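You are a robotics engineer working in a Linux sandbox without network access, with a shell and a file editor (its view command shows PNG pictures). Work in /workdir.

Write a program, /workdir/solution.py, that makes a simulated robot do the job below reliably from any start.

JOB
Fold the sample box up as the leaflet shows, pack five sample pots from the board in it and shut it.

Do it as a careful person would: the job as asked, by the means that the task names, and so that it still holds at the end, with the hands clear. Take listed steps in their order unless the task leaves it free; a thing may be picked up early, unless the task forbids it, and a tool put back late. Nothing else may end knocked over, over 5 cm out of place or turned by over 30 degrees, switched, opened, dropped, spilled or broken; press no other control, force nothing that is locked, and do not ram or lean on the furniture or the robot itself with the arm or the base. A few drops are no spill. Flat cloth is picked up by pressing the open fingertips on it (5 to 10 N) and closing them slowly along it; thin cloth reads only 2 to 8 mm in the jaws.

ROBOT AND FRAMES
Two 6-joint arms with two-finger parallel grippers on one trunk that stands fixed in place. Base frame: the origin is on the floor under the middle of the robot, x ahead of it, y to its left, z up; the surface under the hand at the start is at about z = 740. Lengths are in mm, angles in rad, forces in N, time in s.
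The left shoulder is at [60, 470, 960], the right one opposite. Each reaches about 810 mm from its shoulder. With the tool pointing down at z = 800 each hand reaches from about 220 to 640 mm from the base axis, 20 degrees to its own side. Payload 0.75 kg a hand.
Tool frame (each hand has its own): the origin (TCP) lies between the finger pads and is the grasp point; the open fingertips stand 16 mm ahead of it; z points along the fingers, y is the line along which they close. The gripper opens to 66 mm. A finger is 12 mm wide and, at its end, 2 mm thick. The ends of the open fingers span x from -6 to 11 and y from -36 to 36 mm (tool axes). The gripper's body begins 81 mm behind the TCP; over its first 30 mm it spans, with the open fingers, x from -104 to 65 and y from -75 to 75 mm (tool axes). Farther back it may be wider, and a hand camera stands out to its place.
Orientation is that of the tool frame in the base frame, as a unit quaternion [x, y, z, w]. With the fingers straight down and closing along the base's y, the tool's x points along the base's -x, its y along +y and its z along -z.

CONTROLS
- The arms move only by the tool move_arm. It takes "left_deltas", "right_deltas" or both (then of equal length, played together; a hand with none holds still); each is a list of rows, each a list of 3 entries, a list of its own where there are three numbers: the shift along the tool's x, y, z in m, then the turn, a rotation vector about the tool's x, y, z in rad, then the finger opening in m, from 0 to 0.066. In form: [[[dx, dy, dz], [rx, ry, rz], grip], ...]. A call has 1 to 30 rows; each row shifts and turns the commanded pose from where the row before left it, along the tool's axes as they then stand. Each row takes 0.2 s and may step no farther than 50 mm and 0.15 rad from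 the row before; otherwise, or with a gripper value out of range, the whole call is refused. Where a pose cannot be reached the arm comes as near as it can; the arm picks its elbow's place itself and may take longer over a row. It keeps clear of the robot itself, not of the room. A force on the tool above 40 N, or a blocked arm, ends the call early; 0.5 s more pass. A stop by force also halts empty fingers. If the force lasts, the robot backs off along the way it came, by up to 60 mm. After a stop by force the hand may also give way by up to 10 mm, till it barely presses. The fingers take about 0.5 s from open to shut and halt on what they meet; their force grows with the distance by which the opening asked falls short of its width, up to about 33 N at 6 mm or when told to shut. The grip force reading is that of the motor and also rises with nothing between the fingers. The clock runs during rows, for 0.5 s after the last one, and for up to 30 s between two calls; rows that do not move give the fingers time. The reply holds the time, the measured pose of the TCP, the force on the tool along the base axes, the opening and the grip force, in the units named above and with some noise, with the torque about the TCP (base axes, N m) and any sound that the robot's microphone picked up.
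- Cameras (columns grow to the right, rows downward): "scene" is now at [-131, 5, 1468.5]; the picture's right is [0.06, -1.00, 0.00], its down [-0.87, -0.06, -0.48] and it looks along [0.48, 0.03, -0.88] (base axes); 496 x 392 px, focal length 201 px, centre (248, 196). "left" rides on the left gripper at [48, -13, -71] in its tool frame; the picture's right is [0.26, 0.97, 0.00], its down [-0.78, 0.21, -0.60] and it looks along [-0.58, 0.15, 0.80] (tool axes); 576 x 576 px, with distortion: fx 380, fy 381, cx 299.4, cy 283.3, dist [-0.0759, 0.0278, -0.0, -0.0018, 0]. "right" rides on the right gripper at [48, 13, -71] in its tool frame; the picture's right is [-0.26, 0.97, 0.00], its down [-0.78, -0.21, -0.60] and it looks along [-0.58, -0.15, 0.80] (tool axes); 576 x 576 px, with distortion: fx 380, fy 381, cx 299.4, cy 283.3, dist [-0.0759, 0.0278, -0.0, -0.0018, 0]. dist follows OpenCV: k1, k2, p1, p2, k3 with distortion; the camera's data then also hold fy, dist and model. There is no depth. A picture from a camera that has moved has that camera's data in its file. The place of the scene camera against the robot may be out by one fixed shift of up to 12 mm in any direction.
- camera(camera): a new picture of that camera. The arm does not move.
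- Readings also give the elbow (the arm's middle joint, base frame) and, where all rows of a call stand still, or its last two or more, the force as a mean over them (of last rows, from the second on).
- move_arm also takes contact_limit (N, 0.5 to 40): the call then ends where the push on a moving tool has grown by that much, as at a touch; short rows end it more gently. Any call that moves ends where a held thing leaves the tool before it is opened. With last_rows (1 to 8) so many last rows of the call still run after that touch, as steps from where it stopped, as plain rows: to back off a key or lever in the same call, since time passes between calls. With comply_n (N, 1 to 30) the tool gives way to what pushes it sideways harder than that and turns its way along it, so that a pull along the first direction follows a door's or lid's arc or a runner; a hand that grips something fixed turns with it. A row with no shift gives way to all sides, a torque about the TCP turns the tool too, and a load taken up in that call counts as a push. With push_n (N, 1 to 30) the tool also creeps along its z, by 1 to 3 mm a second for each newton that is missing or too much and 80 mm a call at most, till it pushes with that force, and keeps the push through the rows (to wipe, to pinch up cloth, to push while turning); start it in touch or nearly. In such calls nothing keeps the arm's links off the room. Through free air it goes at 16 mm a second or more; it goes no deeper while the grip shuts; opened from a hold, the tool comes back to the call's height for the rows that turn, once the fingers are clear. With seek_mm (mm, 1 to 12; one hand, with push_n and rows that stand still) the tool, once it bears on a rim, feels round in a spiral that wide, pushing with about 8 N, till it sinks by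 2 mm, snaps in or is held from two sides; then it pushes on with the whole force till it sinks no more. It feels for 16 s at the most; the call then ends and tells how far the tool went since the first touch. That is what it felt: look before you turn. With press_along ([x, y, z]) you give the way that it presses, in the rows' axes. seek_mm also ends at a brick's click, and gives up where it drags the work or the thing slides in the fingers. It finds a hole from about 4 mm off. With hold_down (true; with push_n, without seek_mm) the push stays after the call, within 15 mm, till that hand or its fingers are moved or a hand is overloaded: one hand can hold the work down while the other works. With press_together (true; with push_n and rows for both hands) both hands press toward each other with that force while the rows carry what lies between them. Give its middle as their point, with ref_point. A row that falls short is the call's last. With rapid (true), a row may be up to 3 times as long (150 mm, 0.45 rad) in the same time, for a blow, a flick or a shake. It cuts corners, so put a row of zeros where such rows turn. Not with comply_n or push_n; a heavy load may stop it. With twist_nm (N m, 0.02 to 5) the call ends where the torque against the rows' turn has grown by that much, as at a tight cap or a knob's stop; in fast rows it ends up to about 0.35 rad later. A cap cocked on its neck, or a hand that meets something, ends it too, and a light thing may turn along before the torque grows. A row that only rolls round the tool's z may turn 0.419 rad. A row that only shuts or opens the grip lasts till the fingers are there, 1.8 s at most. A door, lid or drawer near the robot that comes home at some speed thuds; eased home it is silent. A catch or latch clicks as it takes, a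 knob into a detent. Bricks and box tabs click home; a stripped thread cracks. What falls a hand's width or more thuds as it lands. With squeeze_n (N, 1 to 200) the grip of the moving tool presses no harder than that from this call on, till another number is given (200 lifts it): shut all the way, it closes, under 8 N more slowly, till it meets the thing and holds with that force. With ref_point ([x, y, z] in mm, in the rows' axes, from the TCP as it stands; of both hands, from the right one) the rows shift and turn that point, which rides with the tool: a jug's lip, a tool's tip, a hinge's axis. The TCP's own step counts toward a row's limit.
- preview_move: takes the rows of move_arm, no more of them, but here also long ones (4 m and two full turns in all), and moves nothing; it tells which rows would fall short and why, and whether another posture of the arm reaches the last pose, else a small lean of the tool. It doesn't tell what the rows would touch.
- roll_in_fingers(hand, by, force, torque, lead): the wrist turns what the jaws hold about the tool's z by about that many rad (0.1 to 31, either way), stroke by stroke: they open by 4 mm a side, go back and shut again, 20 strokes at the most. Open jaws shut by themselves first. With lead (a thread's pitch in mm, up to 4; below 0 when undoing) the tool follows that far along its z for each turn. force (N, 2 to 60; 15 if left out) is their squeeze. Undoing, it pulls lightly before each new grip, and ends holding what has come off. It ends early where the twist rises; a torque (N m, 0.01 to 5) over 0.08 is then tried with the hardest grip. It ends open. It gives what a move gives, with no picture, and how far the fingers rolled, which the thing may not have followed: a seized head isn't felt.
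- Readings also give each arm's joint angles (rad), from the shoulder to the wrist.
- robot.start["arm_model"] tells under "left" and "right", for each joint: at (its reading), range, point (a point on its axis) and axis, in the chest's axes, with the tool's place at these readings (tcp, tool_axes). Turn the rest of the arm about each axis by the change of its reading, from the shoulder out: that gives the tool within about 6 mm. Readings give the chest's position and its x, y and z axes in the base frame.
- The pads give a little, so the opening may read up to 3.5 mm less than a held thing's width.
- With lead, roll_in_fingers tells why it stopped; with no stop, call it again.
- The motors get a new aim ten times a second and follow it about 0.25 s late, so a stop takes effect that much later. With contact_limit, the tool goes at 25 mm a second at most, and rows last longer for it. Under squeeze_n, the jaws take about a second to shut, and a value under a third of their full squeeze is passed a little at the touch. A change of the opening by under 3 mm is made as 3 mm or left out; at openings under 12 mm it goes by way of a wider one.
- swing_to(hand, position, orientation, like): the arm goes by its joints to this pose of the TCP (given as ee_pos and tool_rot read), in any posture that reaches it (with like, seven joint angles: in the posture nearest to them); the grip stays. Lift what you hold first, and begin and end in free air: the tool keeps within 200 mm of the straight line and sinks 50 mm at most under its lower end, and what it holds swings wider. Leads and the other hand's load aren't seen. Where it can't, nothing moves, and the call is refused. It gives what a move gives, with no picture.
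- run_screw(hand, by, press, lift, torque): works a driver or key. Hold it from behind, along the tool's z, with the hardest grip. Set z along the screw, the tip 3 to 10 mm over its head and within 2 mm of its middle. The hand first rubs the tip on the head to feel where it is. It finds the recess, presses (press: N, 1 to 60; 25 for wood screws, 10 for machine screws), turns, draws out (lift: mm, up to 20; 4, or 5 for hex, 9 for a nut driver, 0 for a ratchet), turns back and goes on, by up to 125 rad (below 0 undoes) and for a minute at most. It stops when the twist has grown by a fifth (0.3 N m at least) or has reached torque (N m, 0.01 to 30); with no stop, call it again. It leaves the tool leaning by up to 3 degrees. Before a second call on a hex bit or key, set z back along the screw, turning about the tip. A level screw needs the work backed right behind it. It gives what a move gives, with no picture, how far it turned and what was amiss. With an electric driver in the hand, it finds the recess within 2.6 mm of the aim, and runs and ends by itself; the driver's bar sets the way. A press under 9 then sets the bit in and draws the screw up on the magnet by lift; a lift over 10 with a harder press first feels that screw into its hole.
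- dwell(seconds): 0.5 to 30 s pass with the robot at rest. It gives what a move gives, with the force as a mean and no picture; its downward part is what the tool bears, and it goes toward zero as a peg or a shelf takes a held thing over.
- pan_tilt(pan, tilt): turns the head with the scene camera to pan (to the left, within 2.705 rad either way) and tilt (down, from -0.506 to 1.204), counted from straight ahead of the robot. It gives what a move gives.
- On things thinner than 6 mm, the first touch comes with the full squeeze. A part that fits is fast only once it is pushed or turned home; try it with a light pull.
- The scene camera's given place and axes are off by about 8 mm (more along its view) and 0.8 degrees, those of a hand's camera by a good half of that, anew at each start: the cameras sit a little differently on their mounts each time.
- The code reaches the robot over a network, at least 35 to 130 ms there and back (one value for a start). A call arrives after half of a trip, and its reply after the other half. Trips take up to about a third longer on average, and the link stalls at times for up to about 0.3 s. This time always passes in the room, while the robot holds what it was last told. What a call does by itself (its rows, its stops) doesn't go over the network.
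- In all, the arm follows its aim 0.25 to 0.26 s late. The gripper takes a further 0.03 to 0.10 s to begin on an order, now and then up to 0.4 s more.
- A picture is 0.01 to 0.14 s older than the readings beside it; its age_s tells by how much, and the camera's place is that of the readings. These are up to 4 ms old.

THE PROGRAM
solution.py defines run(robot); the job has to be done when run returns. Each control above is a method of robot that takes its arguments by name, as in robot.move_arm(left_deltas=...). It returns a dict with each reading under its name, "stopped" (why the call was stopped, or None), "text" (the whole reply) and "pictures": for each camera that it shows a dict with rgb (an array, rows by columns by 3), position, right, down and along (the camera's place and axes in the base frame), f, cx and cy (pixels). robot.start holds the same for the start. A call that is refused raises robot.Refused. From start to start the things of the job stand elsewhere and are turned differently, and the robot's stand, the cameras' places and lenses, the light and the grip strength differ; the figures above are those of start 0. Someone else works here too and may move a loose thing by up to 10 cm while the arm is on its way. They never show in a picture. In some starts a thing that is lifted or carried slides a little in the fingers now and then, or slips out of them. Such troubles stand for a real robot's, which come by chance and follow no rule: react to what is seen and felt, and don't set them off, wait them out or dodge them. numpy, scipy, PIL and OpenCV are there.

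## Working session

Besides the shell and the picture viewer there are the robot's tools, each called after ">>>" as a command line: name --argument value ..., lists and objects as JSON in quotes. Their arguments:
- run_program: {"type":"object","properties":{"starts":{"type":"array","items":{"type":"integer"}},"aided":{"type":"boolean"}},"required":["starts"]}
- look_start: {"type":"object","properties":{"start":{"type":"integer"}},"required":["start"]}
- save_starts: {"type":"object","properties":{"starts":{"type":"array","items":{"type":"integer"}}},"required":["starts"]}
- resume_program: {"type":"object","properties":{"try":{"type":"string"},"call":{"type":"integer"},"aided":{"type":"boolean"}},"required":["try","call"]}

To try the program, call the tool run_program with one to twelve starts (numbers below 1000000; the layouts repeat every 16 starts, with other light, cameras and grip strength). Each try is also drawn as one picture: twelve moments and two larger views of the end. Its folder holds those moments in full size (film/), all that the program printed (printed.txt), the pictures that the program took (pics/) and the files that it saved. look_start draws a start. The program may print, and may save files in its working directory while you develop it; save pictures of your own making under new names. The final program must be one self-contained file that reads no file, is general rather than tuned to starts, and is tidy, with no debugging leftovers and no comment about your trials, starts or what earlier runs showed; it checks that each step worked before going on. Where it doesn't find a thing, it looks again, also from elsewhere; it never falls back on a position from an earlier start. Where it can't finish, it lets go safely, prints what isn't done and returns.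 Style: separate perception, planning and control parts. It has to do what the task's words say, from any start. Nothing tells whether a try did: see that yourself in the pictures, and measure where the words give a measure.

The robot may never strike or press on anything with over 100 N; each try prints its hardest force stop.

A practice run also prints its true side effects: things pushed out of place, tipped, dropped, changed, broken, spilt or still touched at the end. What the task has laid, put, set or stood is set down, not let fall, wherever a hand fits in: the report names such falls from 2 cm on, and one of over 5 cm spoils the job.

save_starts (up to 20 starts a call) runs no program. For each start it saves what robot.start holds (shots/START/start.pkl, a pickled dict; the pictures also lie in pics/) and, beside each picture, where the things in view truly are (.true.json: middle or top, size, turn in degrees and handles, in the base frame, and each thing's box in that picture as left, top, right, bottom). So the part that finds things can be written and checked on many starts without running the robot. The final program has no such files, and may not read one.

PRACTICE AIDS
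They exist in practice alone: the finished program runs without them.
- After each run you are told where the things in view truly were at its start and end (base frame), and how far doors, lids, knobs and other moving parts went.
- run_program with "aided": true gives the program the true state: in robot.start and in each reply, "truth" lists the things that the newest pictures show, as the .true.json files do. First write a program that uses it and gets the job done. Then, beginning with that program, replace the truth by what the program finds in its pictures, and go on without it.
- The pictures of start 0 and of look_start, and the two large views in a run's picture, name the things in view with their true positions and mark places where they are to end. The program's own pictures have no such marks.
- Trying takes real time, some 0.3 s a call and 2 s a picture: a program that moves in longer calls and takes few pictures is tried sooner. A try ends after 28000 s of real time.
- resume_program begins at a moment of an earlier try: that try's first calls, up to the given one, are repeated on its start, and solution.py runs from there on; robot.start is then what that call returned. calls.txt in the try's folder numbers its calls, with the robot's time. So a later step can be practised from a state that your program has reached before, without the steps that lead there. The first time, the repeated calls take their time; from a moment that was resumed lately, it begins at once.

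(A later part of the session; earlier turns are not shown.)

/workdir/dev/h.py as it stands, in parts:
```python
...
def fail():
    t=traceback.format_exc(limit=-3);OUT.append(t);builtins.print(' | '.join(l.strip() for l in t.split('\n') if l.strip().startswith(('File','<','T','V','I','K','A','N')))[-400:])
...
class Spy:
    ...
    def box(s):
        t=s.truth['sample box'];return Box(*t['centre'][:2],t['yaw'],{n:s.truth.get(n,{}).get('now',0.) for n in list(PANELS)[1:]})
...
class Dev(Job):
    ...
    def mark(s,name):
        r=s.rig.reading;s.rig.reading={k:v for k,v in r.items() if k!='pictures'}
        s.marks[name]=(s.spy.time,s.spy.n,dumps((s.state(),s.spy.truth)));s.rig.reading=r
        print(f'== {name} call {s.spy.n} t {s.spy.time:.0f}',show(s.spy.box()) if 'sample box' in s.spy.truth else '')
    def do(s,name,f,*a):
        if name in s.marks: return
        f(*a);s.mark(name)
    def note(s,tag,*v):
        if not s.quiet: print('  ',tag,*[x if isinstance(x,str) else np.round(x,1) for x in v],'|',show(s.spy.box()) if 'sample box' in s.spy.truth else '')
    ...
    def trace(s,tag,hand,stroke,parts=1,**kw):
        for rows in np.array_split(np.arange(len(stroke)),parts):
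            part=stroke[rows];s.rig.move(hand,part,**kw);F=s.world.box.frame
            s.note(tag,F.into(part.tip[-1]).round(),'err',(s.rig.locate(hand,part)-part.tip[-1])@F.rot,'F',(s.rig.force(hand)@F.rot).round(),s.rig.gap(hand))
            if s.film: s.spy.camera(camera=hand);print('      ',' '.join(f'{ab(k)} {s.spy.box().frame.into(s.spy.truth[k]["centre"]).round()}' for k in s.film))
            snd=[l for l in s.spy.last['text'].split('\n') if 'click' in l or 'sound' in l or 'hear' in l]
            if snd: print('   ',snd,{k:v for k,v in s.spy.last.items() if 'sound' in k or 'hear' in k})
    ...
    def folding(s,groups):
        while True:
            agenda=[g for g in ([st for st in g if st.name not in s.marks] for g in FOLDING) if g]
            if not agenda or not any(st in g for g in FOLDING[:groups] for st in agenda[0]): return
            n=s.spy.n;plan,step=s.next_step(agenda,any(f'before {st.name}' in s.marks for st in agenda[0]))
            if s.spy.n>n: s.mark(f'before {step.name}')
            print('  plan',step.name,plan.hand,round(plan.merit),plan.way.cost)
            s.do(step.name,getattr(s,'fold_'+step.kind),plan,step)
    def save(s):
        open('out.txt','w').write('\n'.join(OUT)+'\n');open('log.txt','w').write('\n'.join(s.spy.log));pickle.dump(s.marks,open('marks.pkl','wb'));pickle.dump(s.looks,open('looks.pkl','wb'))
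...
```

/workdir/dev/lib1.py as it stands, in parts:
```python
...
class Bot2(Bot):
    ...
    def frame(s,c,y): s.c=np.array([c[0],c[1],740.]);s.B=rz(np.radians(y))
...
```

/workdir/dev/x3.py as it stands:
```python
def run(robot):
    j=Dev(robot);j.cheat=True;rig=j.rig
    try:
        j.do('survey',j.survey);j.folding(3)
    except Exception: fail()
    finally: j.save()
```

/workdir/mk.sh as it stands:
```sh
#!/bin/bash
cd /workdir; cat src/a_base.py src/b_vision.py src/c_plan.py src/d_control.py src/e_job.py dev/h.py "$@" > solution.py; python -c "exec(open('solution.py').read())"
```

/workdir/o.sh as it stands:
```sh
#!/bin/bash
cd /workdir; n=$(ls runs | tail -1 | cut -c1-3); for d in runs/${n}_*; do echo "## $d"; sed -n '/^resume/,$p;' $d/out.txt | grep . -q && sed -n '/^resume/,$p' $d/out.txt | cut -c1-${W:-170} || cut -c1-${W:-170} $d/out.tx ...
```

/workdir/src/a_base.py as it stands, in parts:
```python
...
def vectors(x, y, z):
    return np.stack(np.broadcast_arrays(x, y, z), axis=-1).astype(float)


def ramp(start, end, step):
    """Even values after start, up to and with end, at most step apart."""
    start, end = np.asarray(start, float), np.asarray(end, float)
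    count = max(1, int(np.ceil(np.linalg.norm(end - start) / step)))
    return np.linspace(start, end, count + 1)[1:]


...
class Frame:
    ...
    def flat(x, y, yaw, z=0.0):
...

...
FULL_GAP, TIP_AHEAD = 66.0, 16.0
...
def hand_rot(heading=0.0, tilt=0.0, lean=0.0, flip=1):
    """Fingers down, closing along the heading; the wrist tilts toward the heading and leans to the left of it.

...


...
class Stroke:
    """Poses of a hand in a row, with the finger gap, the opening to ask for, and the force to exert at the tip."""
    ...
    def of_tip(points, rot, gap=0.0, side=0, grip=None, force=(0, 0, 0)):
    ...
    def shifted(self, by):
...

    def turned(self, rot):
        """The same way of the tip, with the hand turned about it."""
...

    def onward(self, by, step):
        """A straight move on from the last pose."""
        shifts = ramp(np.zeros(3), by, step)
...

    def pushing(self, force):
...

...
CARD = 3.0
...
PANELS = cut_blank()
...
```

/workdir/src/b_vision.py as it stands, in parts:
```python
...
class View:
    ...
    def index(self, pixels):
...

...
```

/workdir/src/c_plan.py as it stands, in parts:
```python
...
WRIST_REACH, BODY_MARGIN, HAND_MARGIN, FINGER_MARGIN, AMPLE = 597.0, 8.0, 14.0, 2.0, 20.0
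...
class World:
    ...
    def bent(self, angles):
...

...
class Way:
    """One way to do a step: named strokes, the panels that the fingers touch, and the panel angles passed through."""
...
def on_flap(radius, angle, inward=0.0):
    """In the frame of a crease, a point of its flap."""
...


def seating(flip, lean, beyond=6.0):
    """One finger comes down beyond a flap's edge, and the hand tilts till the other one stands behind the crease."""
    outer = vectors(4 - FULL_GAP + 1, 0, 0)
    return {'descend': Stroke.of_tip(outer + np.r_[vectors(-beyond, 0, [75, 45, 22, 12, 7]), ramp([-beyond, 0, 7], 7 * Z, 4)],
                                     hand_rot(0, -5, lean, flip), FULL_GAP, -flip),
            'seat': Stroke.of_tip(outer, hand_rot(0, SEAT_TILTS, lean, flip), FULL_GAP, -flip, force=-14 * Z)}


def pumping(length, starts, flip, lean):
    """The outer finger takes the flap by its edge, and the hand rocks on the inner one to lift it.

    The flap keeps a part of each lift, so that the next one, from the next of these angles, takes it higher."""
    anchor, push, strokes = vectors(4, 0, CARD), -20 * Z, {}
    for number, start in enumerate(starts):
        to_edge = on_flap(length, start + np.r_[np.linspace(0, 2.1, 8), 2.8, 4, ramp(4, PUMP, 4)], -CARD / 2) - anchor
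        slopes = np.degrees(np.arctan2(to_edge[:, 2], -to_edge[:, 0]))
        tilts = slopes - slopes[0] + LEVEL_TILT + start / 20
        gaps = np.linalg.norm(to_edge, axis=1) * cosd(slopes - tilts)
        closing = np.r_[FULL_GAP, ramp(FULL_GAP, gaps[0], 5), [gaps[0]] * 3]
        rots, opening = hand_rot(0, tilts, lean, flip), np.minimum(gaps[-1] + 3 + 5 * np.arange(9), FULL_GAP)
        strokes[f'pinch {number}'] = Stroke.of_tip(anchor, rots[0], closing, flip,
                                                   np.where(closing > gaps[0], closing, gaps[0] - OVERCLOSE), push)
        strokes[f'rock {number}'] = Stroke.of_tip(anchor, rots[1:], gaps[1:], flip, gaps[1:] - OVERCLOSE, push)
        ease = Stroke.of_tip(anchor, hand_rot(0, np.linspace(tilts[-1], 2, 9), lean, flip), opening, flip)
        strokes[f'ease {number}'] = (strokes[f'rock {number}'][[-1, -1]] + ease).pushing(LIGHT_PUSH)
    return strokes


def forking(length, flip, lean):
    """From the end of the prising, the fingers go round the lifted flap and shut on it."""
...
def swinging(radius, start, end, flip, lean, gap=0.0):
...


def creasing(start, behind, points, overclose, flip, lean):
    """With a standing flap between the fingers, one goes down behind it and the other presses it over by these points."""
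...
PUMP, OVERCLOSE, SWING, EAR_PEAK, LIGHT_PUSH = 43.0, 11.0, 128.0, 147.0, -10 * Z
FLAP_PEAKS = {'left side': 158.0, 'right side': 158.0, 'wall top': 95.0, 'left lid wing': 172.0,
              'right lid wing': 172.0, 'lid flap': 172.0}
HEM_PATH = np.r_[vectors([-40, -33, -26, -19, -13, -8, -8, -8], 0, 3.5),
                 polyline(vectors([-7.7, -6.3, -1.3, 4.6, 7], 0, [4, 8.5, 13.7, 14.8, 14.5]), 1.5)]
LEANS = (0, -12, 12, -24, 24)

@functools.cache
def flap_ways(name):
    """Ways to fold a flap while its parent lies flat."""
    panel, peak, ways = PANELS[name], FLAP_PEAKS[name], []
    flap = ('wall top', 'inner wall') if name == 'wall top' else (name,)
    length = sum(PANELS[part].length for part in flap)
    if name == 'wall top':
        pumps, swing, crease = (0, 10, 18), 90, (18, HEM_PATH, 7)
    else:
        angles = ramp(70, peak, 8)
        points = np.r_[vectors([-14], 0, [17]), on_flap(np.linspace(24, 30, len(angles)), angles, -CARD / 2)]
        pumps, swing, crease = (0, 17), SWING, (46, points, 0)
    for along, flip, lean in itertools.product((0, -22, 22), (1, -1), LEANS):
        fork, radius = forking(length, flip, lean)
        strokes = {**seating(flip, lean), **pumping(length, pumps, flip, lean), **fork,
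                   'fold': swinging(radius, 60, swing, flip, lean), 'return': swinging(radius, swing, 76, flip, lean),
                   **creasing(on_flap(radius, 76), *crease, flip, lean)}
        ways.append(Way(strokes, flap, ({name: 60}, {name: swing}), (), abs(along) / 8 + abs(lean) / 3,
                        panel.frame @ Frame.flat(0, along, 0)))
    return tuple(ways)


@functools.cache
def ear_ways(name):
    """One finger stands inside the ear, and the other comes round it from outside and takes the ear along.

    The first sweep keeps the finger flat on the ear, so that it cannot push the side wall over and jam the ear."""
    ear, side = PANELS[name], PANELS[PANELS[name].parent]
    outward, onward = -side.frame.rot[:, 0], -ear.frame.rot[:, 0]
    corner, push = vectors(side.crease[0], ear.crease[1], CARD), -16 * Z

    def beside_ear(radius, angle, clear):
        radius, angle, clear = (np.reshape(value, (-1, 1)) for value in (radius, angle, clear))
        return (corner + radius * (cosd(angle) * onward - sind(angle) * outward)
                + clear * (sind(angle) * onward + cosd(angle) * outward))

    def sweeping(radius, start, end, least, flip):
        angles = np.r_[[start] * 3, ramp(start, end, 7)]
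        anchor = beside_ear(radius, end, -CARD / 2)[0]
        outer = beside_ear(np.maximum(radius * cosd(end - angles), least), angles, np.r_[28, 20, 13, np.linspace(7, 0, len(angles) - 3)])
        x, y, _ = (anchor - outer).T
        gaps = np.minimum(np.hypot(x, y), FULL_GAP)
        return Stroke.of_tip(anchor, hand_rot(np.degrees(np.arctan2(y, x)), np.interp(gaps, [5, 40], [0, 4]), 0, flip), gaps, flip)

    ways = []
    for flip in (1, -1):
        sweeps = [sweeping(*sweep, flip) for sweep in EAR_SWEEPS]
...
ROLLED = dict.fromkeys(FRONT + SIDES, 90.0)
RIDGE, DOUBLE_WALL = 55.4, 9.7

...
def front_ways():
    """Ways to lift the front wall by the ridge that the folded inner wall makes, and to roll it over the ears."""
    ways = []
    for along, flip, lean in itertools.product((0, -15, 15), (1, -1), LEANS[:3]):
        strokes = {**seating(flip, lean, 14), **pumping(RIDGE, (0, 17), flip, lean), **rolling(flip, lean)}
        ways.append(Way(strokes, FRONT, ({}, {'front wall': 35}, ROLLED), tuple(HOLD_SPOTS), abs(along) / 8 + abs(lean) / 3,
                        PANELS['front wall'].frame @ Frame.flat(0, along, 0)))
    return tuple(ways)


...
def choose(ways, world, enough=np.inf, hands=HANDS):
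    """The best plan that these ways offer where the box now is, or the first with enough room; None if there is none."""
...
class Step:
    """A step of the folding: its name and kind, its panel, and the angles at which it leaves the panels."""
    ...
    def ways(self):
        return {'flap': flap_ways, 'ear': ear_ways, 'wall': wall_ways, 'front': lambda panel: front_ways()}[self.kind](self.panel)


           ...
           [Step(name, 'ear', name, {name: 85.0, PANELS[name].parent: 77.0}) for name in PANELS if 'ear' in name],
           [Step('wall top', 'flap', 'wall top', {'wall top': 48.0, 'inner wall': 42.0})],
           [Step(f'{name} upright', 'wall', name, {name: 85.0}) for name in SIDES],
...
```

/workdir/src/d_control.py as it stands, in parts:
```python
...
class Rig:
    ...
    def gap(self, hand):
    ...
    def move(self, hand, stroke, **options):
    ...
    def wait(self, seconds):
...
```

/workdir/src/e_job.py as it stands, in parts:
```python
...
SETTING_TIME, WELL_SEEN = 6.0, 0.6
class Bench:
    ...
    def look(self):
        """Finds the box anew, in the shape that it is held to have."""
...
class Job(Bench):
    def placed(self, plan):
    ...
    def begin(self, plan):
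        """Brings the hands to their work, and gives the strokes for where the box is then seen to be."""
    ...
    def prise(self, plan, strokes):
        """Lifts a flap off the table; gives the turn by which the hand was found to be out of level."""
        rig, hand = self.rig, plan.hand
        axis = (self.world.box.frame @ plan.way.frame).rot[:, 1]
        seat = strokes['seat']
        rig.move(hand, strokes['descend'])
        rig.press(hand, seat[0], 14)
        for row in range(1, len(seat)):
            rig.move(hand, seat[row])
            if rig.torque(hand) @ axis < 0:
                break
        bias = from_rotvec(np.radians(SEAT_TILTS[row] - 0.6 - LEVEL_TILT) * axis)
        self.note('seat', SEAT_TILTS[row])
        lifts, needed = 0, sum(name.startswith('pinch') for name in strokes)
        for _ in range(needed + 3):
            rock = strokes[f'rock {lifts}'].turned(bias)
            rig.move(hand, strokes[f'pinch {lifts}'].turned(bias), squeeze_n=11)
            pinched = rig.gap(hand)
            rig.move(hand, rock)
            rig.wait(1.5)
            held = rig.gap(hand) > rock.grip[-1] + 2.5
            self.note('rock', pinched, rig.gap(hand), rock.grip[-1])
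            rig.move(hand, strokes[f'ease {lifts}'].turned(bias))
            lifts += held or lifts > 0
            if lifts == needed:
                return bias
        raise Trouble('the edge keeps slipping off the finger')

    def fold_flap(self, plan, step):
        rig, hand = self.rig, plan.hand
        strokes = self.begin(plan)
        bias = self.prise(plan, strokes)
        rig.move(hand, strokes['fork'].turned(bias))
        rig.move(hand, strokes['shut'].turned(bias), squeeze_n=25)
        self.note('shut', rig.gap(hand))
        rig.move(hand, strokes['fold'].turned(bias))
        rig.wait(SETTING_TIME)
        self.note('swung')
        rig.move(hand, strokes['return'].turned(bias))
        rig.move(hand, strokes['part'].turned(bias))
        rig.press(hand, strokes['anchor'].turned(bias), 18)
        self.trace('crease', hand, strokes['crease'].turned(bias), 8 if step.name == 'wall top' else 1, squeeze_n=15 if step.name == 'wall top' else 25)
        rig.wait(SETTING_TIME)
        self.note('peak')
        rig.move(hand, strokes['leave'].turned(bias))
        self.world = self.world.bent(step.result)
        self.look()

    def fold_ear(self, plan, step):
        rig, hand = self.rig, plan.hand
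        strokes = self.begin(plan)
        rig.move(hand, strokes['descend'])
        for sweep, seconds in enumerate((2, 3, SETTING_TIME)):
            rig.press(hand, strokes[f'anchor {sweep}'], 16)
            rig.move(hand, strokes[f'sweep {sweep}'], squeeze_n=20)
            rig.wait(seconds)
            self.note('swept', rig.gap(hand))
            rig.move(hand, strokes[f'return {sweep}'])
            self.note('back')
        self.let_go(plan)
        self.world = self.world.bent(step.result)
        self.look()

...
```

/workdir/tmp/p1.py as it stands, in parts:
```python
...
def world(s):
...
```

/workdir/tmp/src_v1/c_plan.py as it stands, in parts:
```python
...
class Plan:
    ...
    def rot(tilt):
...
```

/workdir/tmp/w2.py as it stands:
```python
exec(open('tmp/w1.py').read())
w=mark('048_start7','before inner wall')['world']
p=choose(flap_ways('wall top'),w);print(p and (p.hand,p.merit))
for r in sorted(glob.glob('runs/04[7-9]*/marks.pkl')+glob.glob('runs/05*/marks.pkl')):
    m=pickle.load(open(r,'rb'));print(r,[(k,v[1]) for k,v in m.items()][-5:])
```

```bash
cd /workdir; cp -r src tmp/src_v3; python - <<'E'
import re
p='src/c_plan.py';s=open(p).read()
s=s.replace('''def seating(flip, lean, beyond=6.0):
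    """One finger comes down beyond a flap's edge, and the hand tilts till the other one stands behind the crease."""
    outer = vectors(4 - FULL_GAP + 1, 0, 0)''','''def seating(flip, lean, beyond=6.0, behind=4.0):
    """One finger comes down beyond a flap's edge, and the hand tilts till the other one stands behind the crease."""
    outer = vectors(behind - FULL_GAP + 1, 0, 0)''')
s=s.replace('def pumping(length, starts, flip, lean):','def pumping(length, starts, flip, lean, behind=4.0):').replace('anchor, push, strokes = vectors(4, 0, CARD), -20 * Z, {}','anchor, push, strokes = vectors(behind, 0, CARD), -20 * Z, {}')
a=s.index("    flap = ('wall top', 'inner wall') if name");b=s.index('@functools.cache\ndef ear_ways')
s=s[:a]+'''    angles = ramp(70, peak, 8)
    points = np.r_[vectors([-14], 0, [17]), on_flap(np.linspace(24, 30, len(angles)), angles, -CARD / 2)]
    for along, flip, lean in itertools.product((0, -22, 22), (1, -1), LEANS):
        fork, radius = forking(panel.length, flip, lean)
        strokes = {**seating(flip, lean), **pumping(panel.length, (0, 17), flip, lean), **fork,
                   'fold': swinging(radius, 60, SWING, flip, lean), 'return': swinging(radius, SWING, 76, flip, lean),
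                   **creasing(on_flap(radius, 76), 46, points, 0, flip, lean)}
        ways.append(Way(strokes, (name,), ({name: 60}, {name: SWING}), (), abs(along) / 8 + abs(lean) / 3,
                        panel.frame @ Frame.flat(0, along, 0)))
    return tuple(ways)


def hemming(behind, flip, lean):
    """The outer finger closes in on the narrow wall top, and the hand tilts over it with the fingers squeezing."""
    anchor, push = vectors(behind, 0, CARD), -20 * Z
    gaps = np.r_[ramp(FULL_GAP, behind + 7, 4), [behind + 7] * 3]
    tilts = ramp(0, HEM_TILT, 3)
    hem = Stroke.of_tip(anchor, hand_rot(0, tilts, lean, flip), np.interp(tilts, [0, HEM_TILT], [behind + 7, behind]), flip, 0, push)
    opened = Stroke.of_tip(anchor, hand_rot(0, ramp(HEM_TILT, 3, 5), lean, flip), np.linspace(behind + 4, 40, 8), flip, force=LIGHT_PUSH)
    above = opened[-1].pushing(0).shifted(8 * Z)
    return {'close': Stroke.of_tip(anchor, hand_rot(0, 1, lean, flip), gaps, flip, np.where(gaps > gaps[-1], gaps, 0), push),
            'hem': hem, 'leave': opened + above + above.shifted(8 * X).onward(70 * Z, 20)}


@functools.cache
def hem_ways():
    """Ways to crease the wall top and the inner wall while the front wall lies flat."""
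    ways, flap, behind = [], ('wall top', 'inner wall'), 8.0
    length = sum(PANELS[name].length for name in flap)
    for along, flip, lean in itertools.product((0, -15, 15), (1, -1), LEANS[:3]):
        strokes = {**seating(flip, lean, behind=behind), **pumping(length, (0, 10, 18, 25), flip, lean, behind), **hemming(behind, flip, lean)}
        ways.append(Way(strokes, flap, ({'wall top': 60}, {'wall top': 130}), (), abs(along) / 8 + abs(lean) / 3,
                        PANELS['wall top'].frame @ Frame.flat(0, along, 0)))
    return tuple(ways)


'''+s[b:]
a=s.index("HEM_PATH = np.r_");b=s.index("LEANS = ")
s=s[:a]+"HEM_TILT = 42.0\n"+s[b:]
s=s.replace(" 'wall top': 95.0,","")
s=s.replace("'front': lambda panel: front_ways()}","'hem': lambda panel: hem_ways(), 'front': lambda panel: front_ways()}").replace("Step('wall top', 'flap', 'wall top'","Step('wall top', 'hem', 'wall top'")
open(p,'w').write(s)
p='src/e_job.py';s=open(p).read()
s=s.replace("""self.trace('crease', hand, strokes['crease'].turned(bias), 8 if step.name == 'wall top' else 1, squeeze_n=15 if step.name == 'wall top' else 25)""","""rig.move(hand, strokes['crease'].turned(bias), squeeze_n=25)""")
s=s.replace("    def fold_ear(","""    def fold_hem(self, plan, step):
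        rig, hand = self.rig, plan.hand
        strokes = self.begin(plan)
        bias = self.prise(plan, strokes)
        self.note('prised')
        self.trace('close', hand, strokes['close'].turned(bias), 4, squeeze_n=13)
        self.trace('hem', hand, strokes['hem'].turned(bias), 5, squeeze_n=13)
        self.trace('hard', hand, strokes['hem'][[-1] * 4].turned(bias), 1, squeeze_n=25)
        rig.wait(SETTING_TIME)
        self.note('peak')
        rig.move(hand, strokes['leave'].turned(bias))
        self.world = self.world.bent(step.result)
        self.look()

    def fold_ear(""")
open(p,'w').write(s)
E
./mk.sh dev/x3.py; sed -i "s/flap_ways('wall top')/hem_ways()/" tmp/w2.py; python tmp/w2.py | head -1
```

```text
('left', np.float64(10.88130307351144))
```

>>> resume_program --try "048_start7" --call 187 --aided true

```text
start 7: the program ran to its end; ended at 601 s after 42 calls; force stops 0; side effects: none; picture: runs/059_start7/film.png
truly, at the start (base frame, mm): sample box middle [404.0, 277.0, 741.0], turned -96.0 degrees; sample pot middle [378.0, 3.0, 761.0], turned -148.0 degrees; sample box inside top [405.0, 277.0, 743.0], turned -96.0 degrees; sample pot middle [453.0, -127.0, 761.0], turned -97.0 degrees; sample pot middle [453.0, -37.0, 761.0], turned -114.0 degrees; sample pot middle [528.0, -77.0, 761.0], turned -80.0 degrees; sample pot middle [378.0, -87.0, 761.0], turned -131.0 degrees; sample box front wall middle [305.0, 288.0, 741.0], turned to -0.0 degrees (shut 90.0, open 0.0); sample box wall top middle [278.0, 291.0, 741.0], turned to -0.0 degrees (shut 90.0, open 0.0); sample box right side middle [389.0, 151.0, 741.0], turned to 0.0 degrees (shut 90.0, open 0.0); sample box inner wall middle [251.0,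 294.0, 741.0], turned to -0.0 degrees (shut 90.0, open 0.0); sample box right front ear middle [290.0, 163.0, 741.0], turned to -0.0 degrees (shut 90.0, open 0.0); sample box back wall middle [502.0, 266.0, 741.0], turned to -0.0 degrees (shut 90.0, open 0.0); sample box left side middle [418.0, 402.0, 741.0], turned to 0.0 degrees (shut 90.0, open 0.0); sample box left front ear middle [318.0, 413.0, 741.0], turned to -0.0 degrees (shut 90.0, open 0.0); sample box right back ear middle [487.0, 140.0, 741.0], turned to 0.0 degrees (shut 90.0, open 0.0)
truly, at the end (base frame, mm): sample box middle [465.0, 330.0, 742.0], turned -167.0 degrees; sample pot middle [378.0, 3.0, 761.0], turned -148.0 degrees; sample box inside top [465.0, 328.0, 743.0], turned -167.0 degrees; sample pot middle [453.0, -127.0, 761.0], turned -97.0 degrees; sample pot middle [453.0, -37.0, 761.0], turned -114.0 degrees; sample pot middle [528.0, -77.0, 761.0], turned -80.0 degrees; sample pot middle [378.0, -87.0, 761.0], turned -131.0 degrees; sample box left front ear middle [525.0, 419.0, 772.0], turned to 84.1 degrees (shut 90.0, open 0.0); sample box right front ear middle [373.0, 384.0, 771.0], turned to 84.4 degrees (shut 90.0, open 0.0); sample box inner wall middle [435.0, 462.0, 768.0], turned to 46.7 degrees (shut 90.0, open 0.0); sample box left side middle [570.0, 354.0, 765.0], turned to 76.2 degrees (shut 90.0, open 0.0); sample box front wall middle [443.0, 426.0, 742.0], turned to -0.0 degrees (shut 90.0, open 0.0); sample box right side middle [362.0, 306.0, 766.0], turned to 80.2 degrees (shut 90.0, open 0.0); sample box wall top middle [437.0, 453.0, 743.0], turned to 28.5 degrees (shut 90.0, open 0.0); sample box left back ear middle [560.0, 277.0, 772.0], turned to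 86.7 degrees (shut 90.0, open 0.0); sample box right back ear middle [405.0, 240.0, 770.0], turned to 83.0 degrees (shut 90.0, open 0.0)
truly, parts that move: sample box front wall turns from 90 (shut) to 0 (open) degrees: -0 at the start, -0.2 to -0 on the way, -0 at the end; sample box wall top turns from 90 (shut) to 0 (open) degrees: -0 at the start, -0 to 54.2 on the way, 28.5 at the end; sample box right side turns from 90 (shut) to 0 (open) degrees: 0 at the start, 0 to 80.2 on the way, 80.2 at the end; sample box inner wall turns from 90 (shut) to 0 (open) degrees: -0 at the start, -0 to 81.6 on the way, 46.7 at the end; sample box right front ear turns from 90 (shut) to 0 (open) degrees: -0 at the start, -0 to 84.4 on the way, 84.4 at the end; sample box back wall turns from 90 (shut) to 0 (open) degrees: -0 at the start, -0 to -0 on the way, 0 at the end; sample box left side turns from 90 (shut) to 0 (open) degrees: 0 at the start, 0 to 76.2 on the way, 76.2 at the end; sample box left front ear turns from 90 (shut) to 0 (open) degrees: -0 at the start, -0 to 84.2 on the way, 84.1 at the end
```

```bash
cd /workdir; ./o.sh
```

```text
## runs/059_start7
resume before inner wall 513.0 513.0
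  plan wall top left 11 0.0
   fit 190 l 0 0.81 [-6.6  4.3  0.8] 
   seat -2.0 | 461,333,-168 RS:80 RFE:84 RBE:83 LS:76 LFE:84 LBE:87
   rock 61.4 50.2 46.6 | 461,336,-168 WT:24 IW:17
   rock 51.8 49.3 45.0 | 463,332,-167 WT:26 IW:24
   rock 48.6 45.8 42.8 | 463,332,-167 WT:23 IW:37
   rock 46.4 42.9 40.2 | 464,331,-167 WT:20 IW:46
   prised | 464,331,-167 WT:10 IW:22
   close [   0. -115.    3.] err [ 2.  -6.  -0.2] F [ 4. -4. 19.] 50.2 | 464,332,-167 
   close [   0. -115.    3.] err [ 1.9 -6.6 -0.4] F [ 5. -5. 26.] 35.8 | 464,332,-167 WT:14 IW:33
   close [   0. -115.    3.] err [ 1.9 -4.9 -0.2] F [ 5. -4. 26.] 17.3 | 464,332,-167 WT:23 IW:49
   close [   0. -115.    3.] err [ 1.5 -1.5 -0.3] F [ 5. -2. 28.] 6.1 | 464,332,-167 IW:65
   hem [   0. -115.    3.] err [ 1.3 -2.3 -0.5] F [ 5. -2. 25.] 6.4 | 464,332,-167 WT:31
   hem [   0. -115.    3.] err [ 1.3 -2.8 -0.3] F [ 5. -2. 23.] 6.1 | 464,332,-167 WT:39 IW:67
   hem [   0. -115.    3.] err [ 1.  -3.2 -0.2] F [ 7. -3. 26.] 6.1 | 464,332,-167 WT:45 IW:72
   hem [   0. -115.    3.] err [ 1.  -3.5  0.4] F [ 5. -2. 27.] 5.8 | 464,332,-167 WT:50 IW:76
   hem [   0. -115.    3.] err [ 0.7 -3.5  0.8] F [ 5. -3. 26.] 5.8 | 464,332,-167 WT:54 IW:79
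   hard [   0. -115.    3.] err [ 0.7 -3.4  0.8] F [ 4. -3. 26.] 5.4 | 464,332,-167 IW:82
   peak | 464,332,-167 
   fit 229 l 54 0.85 [-4.4  4.6  0.6] 
== wall top call 229 t 600 465,330,-167 WT:28 IW:47
```

```bash
cd /workdir; cat > dev/x4.py <<'E'
def run(robot):
    j=Dev(robot);j.cheat=True;rig=j.rig;e=j.extra
    def first():
        plan=choose(hem_ways(),j.world,AMPLE-5);strokes=j.begin(plan);bias=j.prise(plan,strokes)
        rig.move(plan.hand,strokes['close'].turned(bias),squeeze_n=13)
        e.update(plan=plan,bias=bias,strokes=strokes)
    try:
        j.do('close',first)
        plan,bias,strokes=e['plan'],e['bias'],e['strokes'];hand=plan.hand
        F=j.world.box.frame@plan.way.frame;r=plan.way.strokes['hem'].rot[0];flip=int(np.sign(r[0,1]))
        def at(tilt,gap,grip,f,x=3): return Stroke.of_tip(vectors(x,0,CARD),hand_rot(0,tilt,0,flip),gap,flip,grip,-f*Z).placed(F).turned(bias)
        for n,top in enumerate((30,42,42)):
            if n:
                j.trace('open',hand,at(np.linspace(last,-6,9),np.linspace(9,24,9),np.linspace(12,24,9),10),1)
                j.trace('shut',hand,at(-6,[20,16,12,8,8,8,8],[20,16,12,0,0,0,0],16),1,squeeze_n=30)
            j.trace('hem',hand,at(ramp(-6 if n else 1,top,3),7,0,16),3,squeeze_n=30 if n else 20);last=top
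            rig.wait(3);j.note('w')
        rig.move(hand,strokes['leave'].turned(bias));rig.wait(1);j.note('left')
        j.world=j.world.bent({'wall top':48,'inner wall':42});j.look();j.mark('wall top')
        j.folding(5)
    except Exception: fail()
    finally: j.save()
E
./mk.sh dev/x4.py
```

```text
(no output)
```

>>> resume_program --try "048_start7" --call 187 --aided true

```text
start 7: the program ran to its end; ended at 579 s after 30 calls; force stops 1, the hardest at 40 N; side effects: sample box roll is still touched; sample box inner is still touched; picture: runs/060_start7/film.png
truly, at the start (base frame, mm): sample box middle [404.0, 277.0, 741.0], turned -96.0 degrees; sample pot middle [378.0, 3.0, 761.0], turned -148.0 degrees; sample box inside top [405.0, 277.0, 743.0], turned -96.0 degrees; sample pot middle [453.0, -127.0, 761.0], turned -97.0 degrees; sample pot middle [453.0, -37.0, 761.0], turned -114.0 degrees; sample pot middle [528.0, -77.0, 761.0], turned -80.0 degrees; sample pot middle [378.0, -87.0, 761.0], turned -131.0 degrees; sample box front wall middle [305.0, 288.0, 741.0], turned to -0.0 degrees (shut 90.0, open 0.0); sample box wall top middle [278.0, 291.0, 741.0], turned to -0.0 degrees (shut 90.0, open 0.0); sample box right side middle [389.0, 151.0, 741.0], turned to 0.0 degrees (shut 90.0, open 0.0); sample box inner wall middle [251.0, 294.0, 741.0], turned to -0.0 degrees (shut 90.0, open 0.0); sample box right front ear middle [290.0, 163.0, 741.0], turned to -0.0 degrees (shut 90.0, open 0.0); sample box back wall middle [502.0, 266.0, 741.0], turned to -0.0 degrees (shut 90.0, open 0.0); sample box left side middle [418.0, 402.0, 741.0], turned to 0.0 degrees (shut 90.0, open 0.0); sample box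 left front ear middle [318.0, 413.0, 741.0], turned to -0.0 degrees (shut 90.0, open 0.0); sample box right back ear middle [487.0, 140.0, 741.0], turned to 0.0 degrees (shut 90.0, open 0.0)
truly, at the end (base frame, mm): sample box middle [467.0, 328.0, 742.0], turned -167.0 degrees; sample pot middle [378.0, 3.0, 761.0], turned -148.0 degrees; sample box inside top [468.0, 327.0, 743.0], turned -167.0 degrees; sample pot middle [453.0, -127.0, 761.0], turned -97.0 degrees; sample pot middle [453.0, -37.0, 761.0], turned -114.0 degrees; sample pot middle [528.0, -77.0, 761.0], turned -80.0 degrees; sample pot middle [378.0, -87.0, 761.0], turned -131.0 degrees; sample box inner wall middle [434.0, 475.0, 754.0], turned to 17.1 degrees (shut 90.0, open 0.0); sample box wall top middle [439.0, 452.0, 742.0], turned to 11.6 degrees (shut 90.0, open 0.0); sample box front wall middle [445.0, 425.0, 741.0], turned to -0.1 degrees (shut 90.0, open 0.0); sample box right front ear middle [376.0, 383.0, 771.0], turned to 84.3 degrees (shut 90.0, open 0.0); sample box right side middle [364.0, 305.0, 766.0], turned to 80.2 degrees (shut 90.0, open 0.0); sample box left side middle [572.0, 352.0, 765.0], turned to 76.2 degrees (shut 90.0, open 0.0); sample box right back ear middle [407.0, 239.0, 770.0], turned to 82.9 degrees (shut 90.0, open 0.0); sample box back wall middle [489.0, 232.0, 742.0], turned to -0.0 degrees (shut 90.0, open 0.0); sample box lid middle [510.0, 141.0, 741.0], turned to 0.0 degrees (shut 90.0, open 0.0)
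truly, parts that move: sample box front wall turns from 90 (shut) to 0 (open) degrees: -0 at the start, -0.3 to -0 on the way, -0.1 at the end; sample box wall top turns from 90 (shut) to 0 (open) degrees: -0 at the start, -0 to 29.3 on the way, 11.6 at the end; sample box right side turns from 90 (shut) to 0 (open) degrees: 0 at the start, 0 to 80.2 on the way, 80.2 at the end; sample box inner wall turns from 90 (shut) to 0 (open) degrees: -0 at the start, -0 to 39 on the way, 17.1 at the end; sample box right front ear turns from 90 (shut) to 0 (open) degrees: -0 at the start, -0 to 84.4 on the way, 84.3 at the end; sample box back wall turns from 90 (shut) to 0 (open) degrees: -0 at the start, -0 to -0 on the way, -0 at the end; sample box left side turns from 90 (shut) to 0 (open) degrees: 0 at the start, 0 to 76.2 on the way, 76.2 at the end; sample box left front ear turns from 90 (shut) to 0 (open) degrees: -0 at the start, -0 to 84.2 on the way, 84.1 at the end
Traceback (most recent call last): | File "solution.py", line 2025, in run | File "solution.py", line 1981, in trace | File "solution.py", line 1632, in move | <run_path>.Trouble: the left hand was stopped: stopped in row 3 (left hand): the force on the tool passed its limit at 40 N (the readings are from after the stop); the commanded pose is now the measured one
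```

```bash
cd /workdir; X="fit\|plan" ./o.sh
```

```text
## runs/060_start7
resume before inner wall 513.0 513.0
   seat -2.0 | 461,333,-168 RS:80 RFE:84 RBE:83 LS:76 LFE:84 LBE:87
   rock 58.2 50.6 46.6 | 461,333,-168 WT:26 IW:14
   rock 51.8 49.6 45.0 | 462,331,-168 WT:29 IW:21
   rock 48.6 47.0 42.8 | 462,332,-167 IW:29
   rock 47.4 43.8 40.2 | 462,332,-167 IW:39
== close call 215 t 575 463,333,-167 WT:11 IW:19
   hem [   0. -120.    3.] err [  0.8 -19.    4.6] F [ 13. -11.  35.] 43.5 | 464,332,-167 IW:33
      215 move_arm l [430.8 474.9 757.6] F[-12.   9.  32.] g44.8 16
      216 move_arm l [432.8 469.5 762.2] F[-15.   8.  35.] g43.5 4
      217 move_arm l [435.1 468.9 766.5] F[1. 2. 6.] g45.8 3
   STOP 217 move_arm stopped in row 3 (left hand): the force on the tool passed its limit at 40 N (the readings
Traceback (most recent call last):
  File "solution.py", line 2025, in run
    j.trace('hem',hand,at(ramp(-6 if n else 1,top,3),7,0,16),3,squeeze_n=30 if n else 20);last=top
    ~~~~~~~^^^^^^^^^^^^^^^^^^^^^^^^^^^^^^^^^^^^^^^^^^^^^^^^^^^^^^^^^^^^^^^^^^^^^^^^^^^^^^
  File "solution.py", line 1981, in trace
    part=stroke[rows];s.rig.move(hand,part,**kw);F=s.world.box.frame
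                      ~~~~~~~~~~^^^^^^^^^^^^^^^^
  File "solution.py", line 1632, in move
    raise Trouble(f'the {hand} hand was stopped: {self.reading["stopped"]}')
<run_path>.Trouble: the left hand was stopped: stopped in row 3 (left hand): the force on the tool passed its limit at 40 N (the readings are from after the stop); the co
```

```bash
cd /workdir; python - <<'E'
p='src/c_plan.py';s=open(p).read()
s=s.replace("pumping(length, (0, 10, 18, 25), flip, lean, behind)","pumping(length, (0, 10, 18, 24, 28, 31, 33, 35), flip, lean, behind)")
s=s.replace("gaps = np.r_[ramp(FULL_GAP, behind + 7, 4), [behind + 7] * 3]","gaps = np.r_[ramp(38, behind, 4), [behind] * 3]")
s=s.replace("""    anchor, push = vectors(behind, 0, CARD), -20 * Z
    gaps = np.r_[ramp(38""","""    anchor, push = vectors(3, 0, CARD), -18 * Z
    gaps = np.r_[ramp(38""")
open(p,'w').write(s)
p='src/e_job.py';s=open(p).read()
s=s.replace("""            pinched = rig.gap(hand)
""","""            pinched = rig.gap(hand)
            if lifts > 2 and pinched < strokes[f'pinch {lifts}'].grip[-1] + 4:
                self.note('slides', pinched)
                return bias
""")
open(p,'w').write(s)
E
./mk.sh dev/x4.py
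```

```text
(no output)
```

>>> resume_program --try "048_start7" --call 187 --aided true

```text
start 7: the program ran to its end; ended at 567 s after 27 calls; force stops 1, the hardest at 40 N; side effects: sample box roll is still touched; sample box inner is still touched; picture: runs/061_start7/film.png
truly, at the start (base frame, mm): sample box middle [404.0, 277.0, 741.0], turned -96.0 degrees; sample pot middle [378.0, 3.0, 761.0], turned -148.0 degrees; sample box inside top [405.0, 277.0, 743.0], turned -96.0 degrees; sample pot middle [453.0, -127.0, 761.0], turned -97.0 degrees; sample pot middle [453.0, -37.0, 761.0], turned -114.0 degrees; sample pot middle [528.0, -77.0, 761.0], turned -80.0 degrees; sample pot middle [378.0, -87.0, 761.0], turned -131.0 degrees; sample box front wall middle [305.0, 288.0, 741.0], turned to -0.0 degrees (shut 90.0, open 0.0); sample box wall top middle [278.0, 291.0, 741.0], turned to -0.0 degrees (shut 90.0, open 0.0); sample box right side middle [389.0, 151.0, 741.0], turned to 0.0 degrees (shut 90.0, open 0.0); sample box inner wall middle [251.0, 294.0, 741.0], turned to -0.0 degrees (shut 90.0, open 0.0); sample box right front ear middle [290.0, 163.0, 741.0], turned to -0.0 degrees (shut 90.0, open 0.0); sample box back wall middle [502.0, 266.0, 741.0], turned to -0.0 degrees (shut 90.0, open 0.0); sample box left side middle [418.0, 402.0, 741.0], turned to 0.0 degrees (shut 90.0, open 0.0); sample box left front ear middle [318.0, 413.0, 741.0], turned to -0.0 degrees (shut 90.0, open 0.0); sample box right back ear middle [487.0, 140.0, 741.0], turned to 0.0 degrees (shut 90.0, open 0.0)
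truly, at the end (base frame, mm): sample box middle [466.0, 328.0, 742.0], turned -167.0 degrees; sample pot middle [378.0, 3.0, 761.0], turned -148.0 degrees; sample box inside top [466.0, 326.0, 743.0], turned -167.0 degrees; sample pot middle [453.0, -127.0, 761.0], turned -97.0 degrees; sample pot middle [453.0, -37.0, 761.0], turned -114.0 degrees; sample pot middle [528.0, -77.0, 761.0], turned -80.0 degrees; sample pot middle [378.0, -87.0, 761.0], turned -131.0 degrees; sample box inner wall middle [433.0, 476.0, 753.0], turned to 11.8 degrees (shut 90.0, open 0.0); sample box wall top middle [438.0, 452.0, 742.0], turned to 12.7 degrees (shut 90.0, open 0.0); sample box front wall middle [444.0, 424.0, 741.0], turned to -0.0 degrees (shut 90.0, open 0.0); sample box right front ear middle [375.0, 383.0, 771.0], turned to 84.4 degrees (shut 90.0, open 0.0); sample box right side middle [363.0, 305.0, 766.0], turned to 80.2 degrees (shut 90.0, open 0.0); sample box left side middle [571.0, 351.0, 765.0], turned to 76.2 degrees (shut 90.0, open 0.0); sample box right back ear middle [405.0, 239.0, 770.0], turned to 83.0 degrees (shut 90.0, open 0.0); sample box back wall middle [487.0, 232.0, 742.0], turned to 0.0 degrees (shut 90.0, open 0.0); sample box lid middle [508.0, 140.0, 742.0], turned to -0.0 degrees (shut 90.0, open 0.0)
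truly, parts that move: sample box front wall turns from 90 (shut) to 0 (open) degrees: -0 at the start, -0.1 to -0 on the way, -0 at the end; sample box wall top turns from 90 (shut) to 0 (open) degrees: -0 at the start, -0 to 28.3 on the way, 12.7 at the end; sample box right side turns from 90 (shut) to 0 (open) degrees: 0 at the start, 0 to 80.2 on the way, 80.2 at the end; sample box inner wall turns from 90 (shut) to 0 (open) degrees: -0 at the start, -0.1 to 30 on the way, 11.8 at the end; sample box right front ear turns from 90 (shut) to 0 (open) degrees: -0 at the start, -0 to 84.4 on the way, 84.4 at the end; sample box back wall turns from 90 (shut) to 0 (open) degrees: -0 at the start, -0 to -0 on the way, 0 at the end; sample box left side turns from 90 (shut) to 0 (open) degrees: 0 at the start, 0 to 76.2 on the way, 76.2 at the end; sample box left front ear turns from 90 (shut) to 0 (open) degrees: -0 at the start, -0 to 84.2 on the way, 84.1 at the end
Traceback (most recent call last): | File "solution.py", line 2028, in run | File "solution.py", line 1984, in trace | File "solution.py", line 1632, in move | <run_path>.Trouble: the left hand was stopped: stopped in row 3 (left hand): the force on the tool passed its limit at 40 N (the readings are from after the stop); the commanded pose is now the measured one
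```

```bash
cd /workdir; X="fit\|plan" ./o.sh
```

```text
## runs/061_start7
resume before inner wall 513.0 513.0
   seat -2.0 | 461,333,-168 RS:80 RFE:84 RBE:83 LS:76 LFE:84 LBE:87
   rock 58.6 50.6 46.6 | 461,333,-168 WT:26 IW:14
   rock 51.2 49.6 45.0 | 462,332,-168 WT:28 IW:22
   rock 48.6 47.0 42.8 | 462,332,-168 IW:30
   slides 47.4 | 462,332,-167 WT:12 IW:12
== close call 212 t 565 463,331,-167 IW:15
   hem [   0. -120.    3.] err [  0.8 -17.7   4.8] F [ 11. -11.  34.] 46.1 | 464,331,-167 WT:17 IW:23
      212 move_arm l [431.1 473.4 757.9] F[-13.   9.  29.] g47.0 11
      213 move_arm l [433.1 468.3 762.5] F[-14.   8.  34.] g46.1 4
      214 move_arm l [434.7 469.8 765.3] F[0. 2. 8.] g55.0 3
   STOP 214 move_arm stopped in row 3 (left hand): the force on the tool passed its limit at 40 N (the readings
Traceback (most recent call last):
  File "solution.py", line 2028, in run
    j.trace('hem',hand,at(ramp(-6 if n else 1,top,3),7,0,16),3,squeeze_n=30 if n else 20);last=top
    ~~~~~~~^^^^^^^^^^^^^^^^^^^^^^^^^^^^^^^^^^^^^^^^^^^^^^^^^^^^^^^^^^^^^^^^^^^^^^^^^^^^^^
  File "solution.py", line 1984, in trace
    part=stroke[rows];s.rig.move(hand,part,**kw);F=s.world.box.frame
                      ~~~~~~~~~~^^^^^^^^^^^^^^^^
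  File "solution.py", line 1632, in move
    raise Trouble(f'the {hand} hand was stopped: {self.reading["stopped"]}')
<run_path>.Trouble: the left hand was stopped: stopped in row 3 (left hand): the force on the tool passed its limit at 40 N (the readings are from after the stop); the co
```

```bash
cd /workdir; python - <<'E'
p='src/c_plan.py';s=open(p).read()
s=s.replace("""    anchor, push, strokes = vectors(behind, 0, CARD), -20 * Z, {}
    for number, start in enumerate(starts):
""","""    push, strokes = -20 * Z, {}
    for number, start in enumerate(starts):
        anchor = vectors(2 if number else behind, 0, CARD)
""")
s=s.replace("('wall top', 'inner wall'), 8.0","('wall top', 'inner wall'), 7.0")
open(p,'w').write(s)
E
./mk.sh dev/x4.py
```

```text
(no output)
```

>>> resume_program --try "048_start7" --call 187 --aided true

```text
start 7: the program ran to its end; ended at 774 s after 115 calls; force stops 0; side effects: sample box is still touched; sample box right dust is still touched; picture: runs/062_start7/film.png
truly, at the start (base frame, mm): sample box middle [404.0, 277.0, 741.0], turned -96.0 degrees; sample pot middle [378.0, 3.0, 761.0], turned -148.0 degrees; sample box inside top [405.0, 277.0, 743.0], turned -96.0 degrees; sample pot middle [453.0, -127.0, 761.0], turned -97.0 degrees; sample pot middle [453.0, -37.0, 761.0], turned -114.0 degrees; sample pot middle [528.0, -77.0, 761.0], turned -80.0 degrees; sample pot middle [378.0, -87.0, 761.0], turned -131.0 degrees; sample box front wall middle [305.0, 288.0, 741.0], turned to -0.0 degrees (shut 90.0, open 0.0); sample box wall top middle [278.0, 291.0, 741.0], turned to -0.0 degrees (shut 90.0, open 0.0); sample box right side middle [389.0, 151.0, 741.0], turned to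 0.0 degrees (shut 90.0, open 0.0); sample box inner wall middle [251.0, 294.0, 741.0], turned to -0.0 degrees (shut 90.0, open 0.0); sample box right front ear middle [290.0, 163.0, 741.0], turned to -0.0 degrees (shut 90.0, open 0.0); sample box back wall middle [502.0, 266.0, 741.0], turned to -0.0 degrees (shut 90.0, open 0.0); sample box left side middle [418.0, 402.0, 741.0], turned to 0.0 degrees (shut 90.0, open 0.0); sample box left front ear middle [318.0, 413.0, 741.0], turned to -0.0 degrees (shut 90.0, open 0.0); sample box right back ear middle [487.0, 140.0, 741.0], turned to 0.0 degrees (shut 90.0, open 0.0)
truly, at the end (base frame, mm): sample box middle [475.0, 350.0, 742.0], turned -165.0 degrees; sample pot middle [378.0, 3.0, 761.0], turned -148.0 degrees; sample box inside top [475.0, 349.0, 743.0], turned -165.0 degrees; sample pot middle [378.0, -87.0, 761.0], turned -131.0 degrees; sample box front wall middle [451.0, 443.0, 752.0], turned to 26.3 degrees (shut 90.0, open 0.0); sample box wall top middle [445.0, 464.0, 767.0], turned to 63.7 degrees (shut 90.0, open 0.0); sample box right lid wing middle [412.0, 132.0, 741.0], turned to -0.0 degrees (shut 90.0, open 0.0); sample box inner wall middle [448.0, 454.0, 792.0], turned to 26.6 degrees (shut 90.0, open 0.0); sample box right front ear middle [384.0, 403.0, 768.0], turned to 84.3 degrees (shut 90.0, open 0.0); sample box left front ear middle [528.0, 440.0, 768.0], turned to 84.1 degrees (shut 90.0, open 0.0); sample box lid middle [523.0, 164.0, 741.0], turned to 0.0 degrees (shut 90.0, open 0.0); sample box lid flap middle [546.0, 78.0, 742.0], turned to 0.1 degrees (shut 90.0, open 0.0); sample box right side middle [375.0, 324.0, 766.0], turned to 85.1 degrees (shut 90.0, open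 0.0); sample box left side middle [575.0, 376.0, 766.0], turned to 85.6 degrees (shut 90.0, open 0.0); sample box back wall middle [500.0, 255.0, 742.0], turned to -0.0 degrees (shut 90.0, open 0.0); board middle [434.0, -72.0, 744.0], turned -118.0 degrees
truly, parts that move: sample box front wall turns from 90 (shut) to 0 (open) degrees: -0 at the start, -0.2 to 52.7 on the way, 26.3 at the end; sample box wall top turns from 90 (shut) to 0 (open) degrees: -0 at the start, -0 to 109 on the way, 63.7 at the end; sample box right side turns from 90 (shut) to 0 (open) degrees: 0 at the start, 0 to 85.3 on the way, 85.1 at the end; sample box inner wall turns from 90 (shut) to 0 (open) degrees: -0 at the start, -1.2 to 51.7 on the way, 26.6 at the end; sample box right front ear turns from 90 (shut) to 0 (open) degrees: -0 at the start, -0 to 84.4 on the way, 84.3 at the end; sample box back wall turns from 90 (shut) to 0 (open) degrees: -0 at the start, -0 to -0 on the way, -0 at the end; sample box left side turns from 90 (shut) to 0 (open) degrees: 0 at the start, 0 to 85.9 on the way, 85.6 at the end; sample box left front ear turns from 90 (shut) to 0 (open) degrees: -0 at the start, -0 to 84.2 on the way, 84.1 at the end
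Traceback (most recent call last): | File "solution.py", line 1978, in do | File "solution.py", line 1855, in fold_front | File "solution.py", line 1792, in prise | <run_path>.Trouble: the edge keeps slipping off the finger
```

```bash
cd /workdir; X="fit\|plan" ./o.sh
```

```text
## runs/062_start7
resume before inner wall 513.0 513.0
   seat -2.0 | 461,333,-168 RS:80 RFE:84 RBE:83 LS:76 LFE:84 LBE:87
   rock 57.6 50.6 45.8 | 461,333,-168 WT:27 IW:14
   rock 51.8 49.9 40.8 | 461,334,-168 WT:33 IW:20
   rock 48.3 46.7 39.0 | 461,335,-167 IW:31
   rock 45.4 42.6 37.2 | 461,336,-167 WT:30 IW:43
   slides 38.4 | 461,337,-167 WT:15 IW:25
== close call 216 t 577 461,337,-167 WT:36 IW:49
   hem [  -0. -120.    3.] err [ 0.8 -5.   0.1] F [ 7. -4. 23.] 5.8 | 461,337,-167 WT:49 IW:52
   hem [  -0. -120.    3.] err [ 0.6 -4.5  0.4] F [ 4. -3. 22.] 5.4 | 461,337,-167 WT:60
   hem [  -0. -120.    3.] err [ 0.7 -3.7  0.8] F [ 5. -3. 22.] 5.1 | 461,337,-167 WT:70 IW:50
   w | 461,337,-167 WT:72
   open [  -0. -120.    3.] err [ 0.7 -2.5 -0.1] F [-2. -1.  3.] 24.3 | 462,335,-167 WT:39 IW:26
   shut [  -0. -120.    3.] err [ 1.1 -2.9  0.5] F [ 1. -1.  7.] 3.5 | 461,338,-167 WT:64
   hem [  -0. -120.    3.] err [ 0.3 -3.2 -0. ] F [ 5. -3. 20.] 3.2 | 461,338,-167 WT:83
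   hem [  -0. -120.    3.] err [ 0.2 -2.8 -0.1] F [ 2. -2. 20.] 2.9 | 461,338,-167 WT:96
   hem [  -0. -120.    3.] err [ 0.1 -2.1  0.3] F [ 0. -1. 19.] 2.9 | 461,338,-167 WT:108 IW:29
   w | 461,338,-167 
   open [  -0. -120.    3.] err [ 1.3 -2.2  0.4] F [-2. -1.  2.] 24.6 | 461,335,-167 WT:61 IW:27
   shut [  -0. -120.    3.] err [ 1.7 -2.8  0.5] F [ 2. -1.  7.] 2.6 | 460,338,-167 WT:74 IW:17
   hem [  -0. -120.    3.] err [ 1.2 -4.  -0.2] F [ 5. -3. 20.] 2.9 | 460,338,-167 WT:83 IW:26
   hem [  -0. -120.    3.] err [ 1.2 -3.1  0.1] F [ 2. -2. 20.] 2.9 | 460,338,-167 WT:97
   hem [  -0. -120.    3.] err [ 1.  -2.5  0.4] F [ 1. -2. 18.] 2.9 | 460,338,-167 WT:109 IW:29
   w | 460,338,-167 
   left | 461,335,-167 WT:63 IW:27
== wall top call 237 t 620 461,335,-167 
   held 1.9 | 459,334,-167 LS:79
== left side upright call 246 t 642 460,334,-166 LS:86
   held 1.9 | 456,334,-165 
== right side upright call 255 t 665 460,332,-166 RS:85
   station [ 470.8  351.6 -164.9] | 460,332,-166 
   held 1.9 | 460,331,-165 LS:80
== before front wall call 266 t 692 471,348,-165 LS:86
   seat -2.0 | 472,350,-165 
   rock 50.9 48.0 46.5 | 472,350,-165 FW:40 WT:85
   rock 48.3 44.2 46.5 | 472,351,-165 FW:50 WT:76
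   STOP 288 move_arm stopped in row 1 (left hand): the held thing left the tool; the commanded pose is now the 
   rock 50.6 46.4 46.5 | 474,350,-165 FW:53 WT:64
   rock 50.6 47.4 46.5 | 475,350,-165 FW:49 WT:70
   rock 52.8 47.7 46.5 | 475,350,-165 WT:66
Traceback (most recent call last):
  File "solution.py", line 1978, in do
    f(*a);s.mark(name)
    ~^^^^
  File "solution.py", line 1855, in fold_front
  File "solution.py", line 1792, in prise
    raise Trouble('the edge keeps slipping off the finger')
<run_path>.Trouble: the edge keeps slipping off the finger
```

```bash
cd /workdir; sed -i 's/^RIDGE, DOUBLE_WALL = 55.4, 9.7/RIDGE, DOUBLE_WALL = 53.5, 9.7/; s/pumping(RIDGE, (0, 17), flip, lean)/pumping(RIDGE - 3, (0, 17), flip, lean)/' src/c_plan.py; sed -i 's/folding(3)/folding(5)/' dev/x3.py; ./mk.sh dev/x3.py
```

```text
(no output)
```

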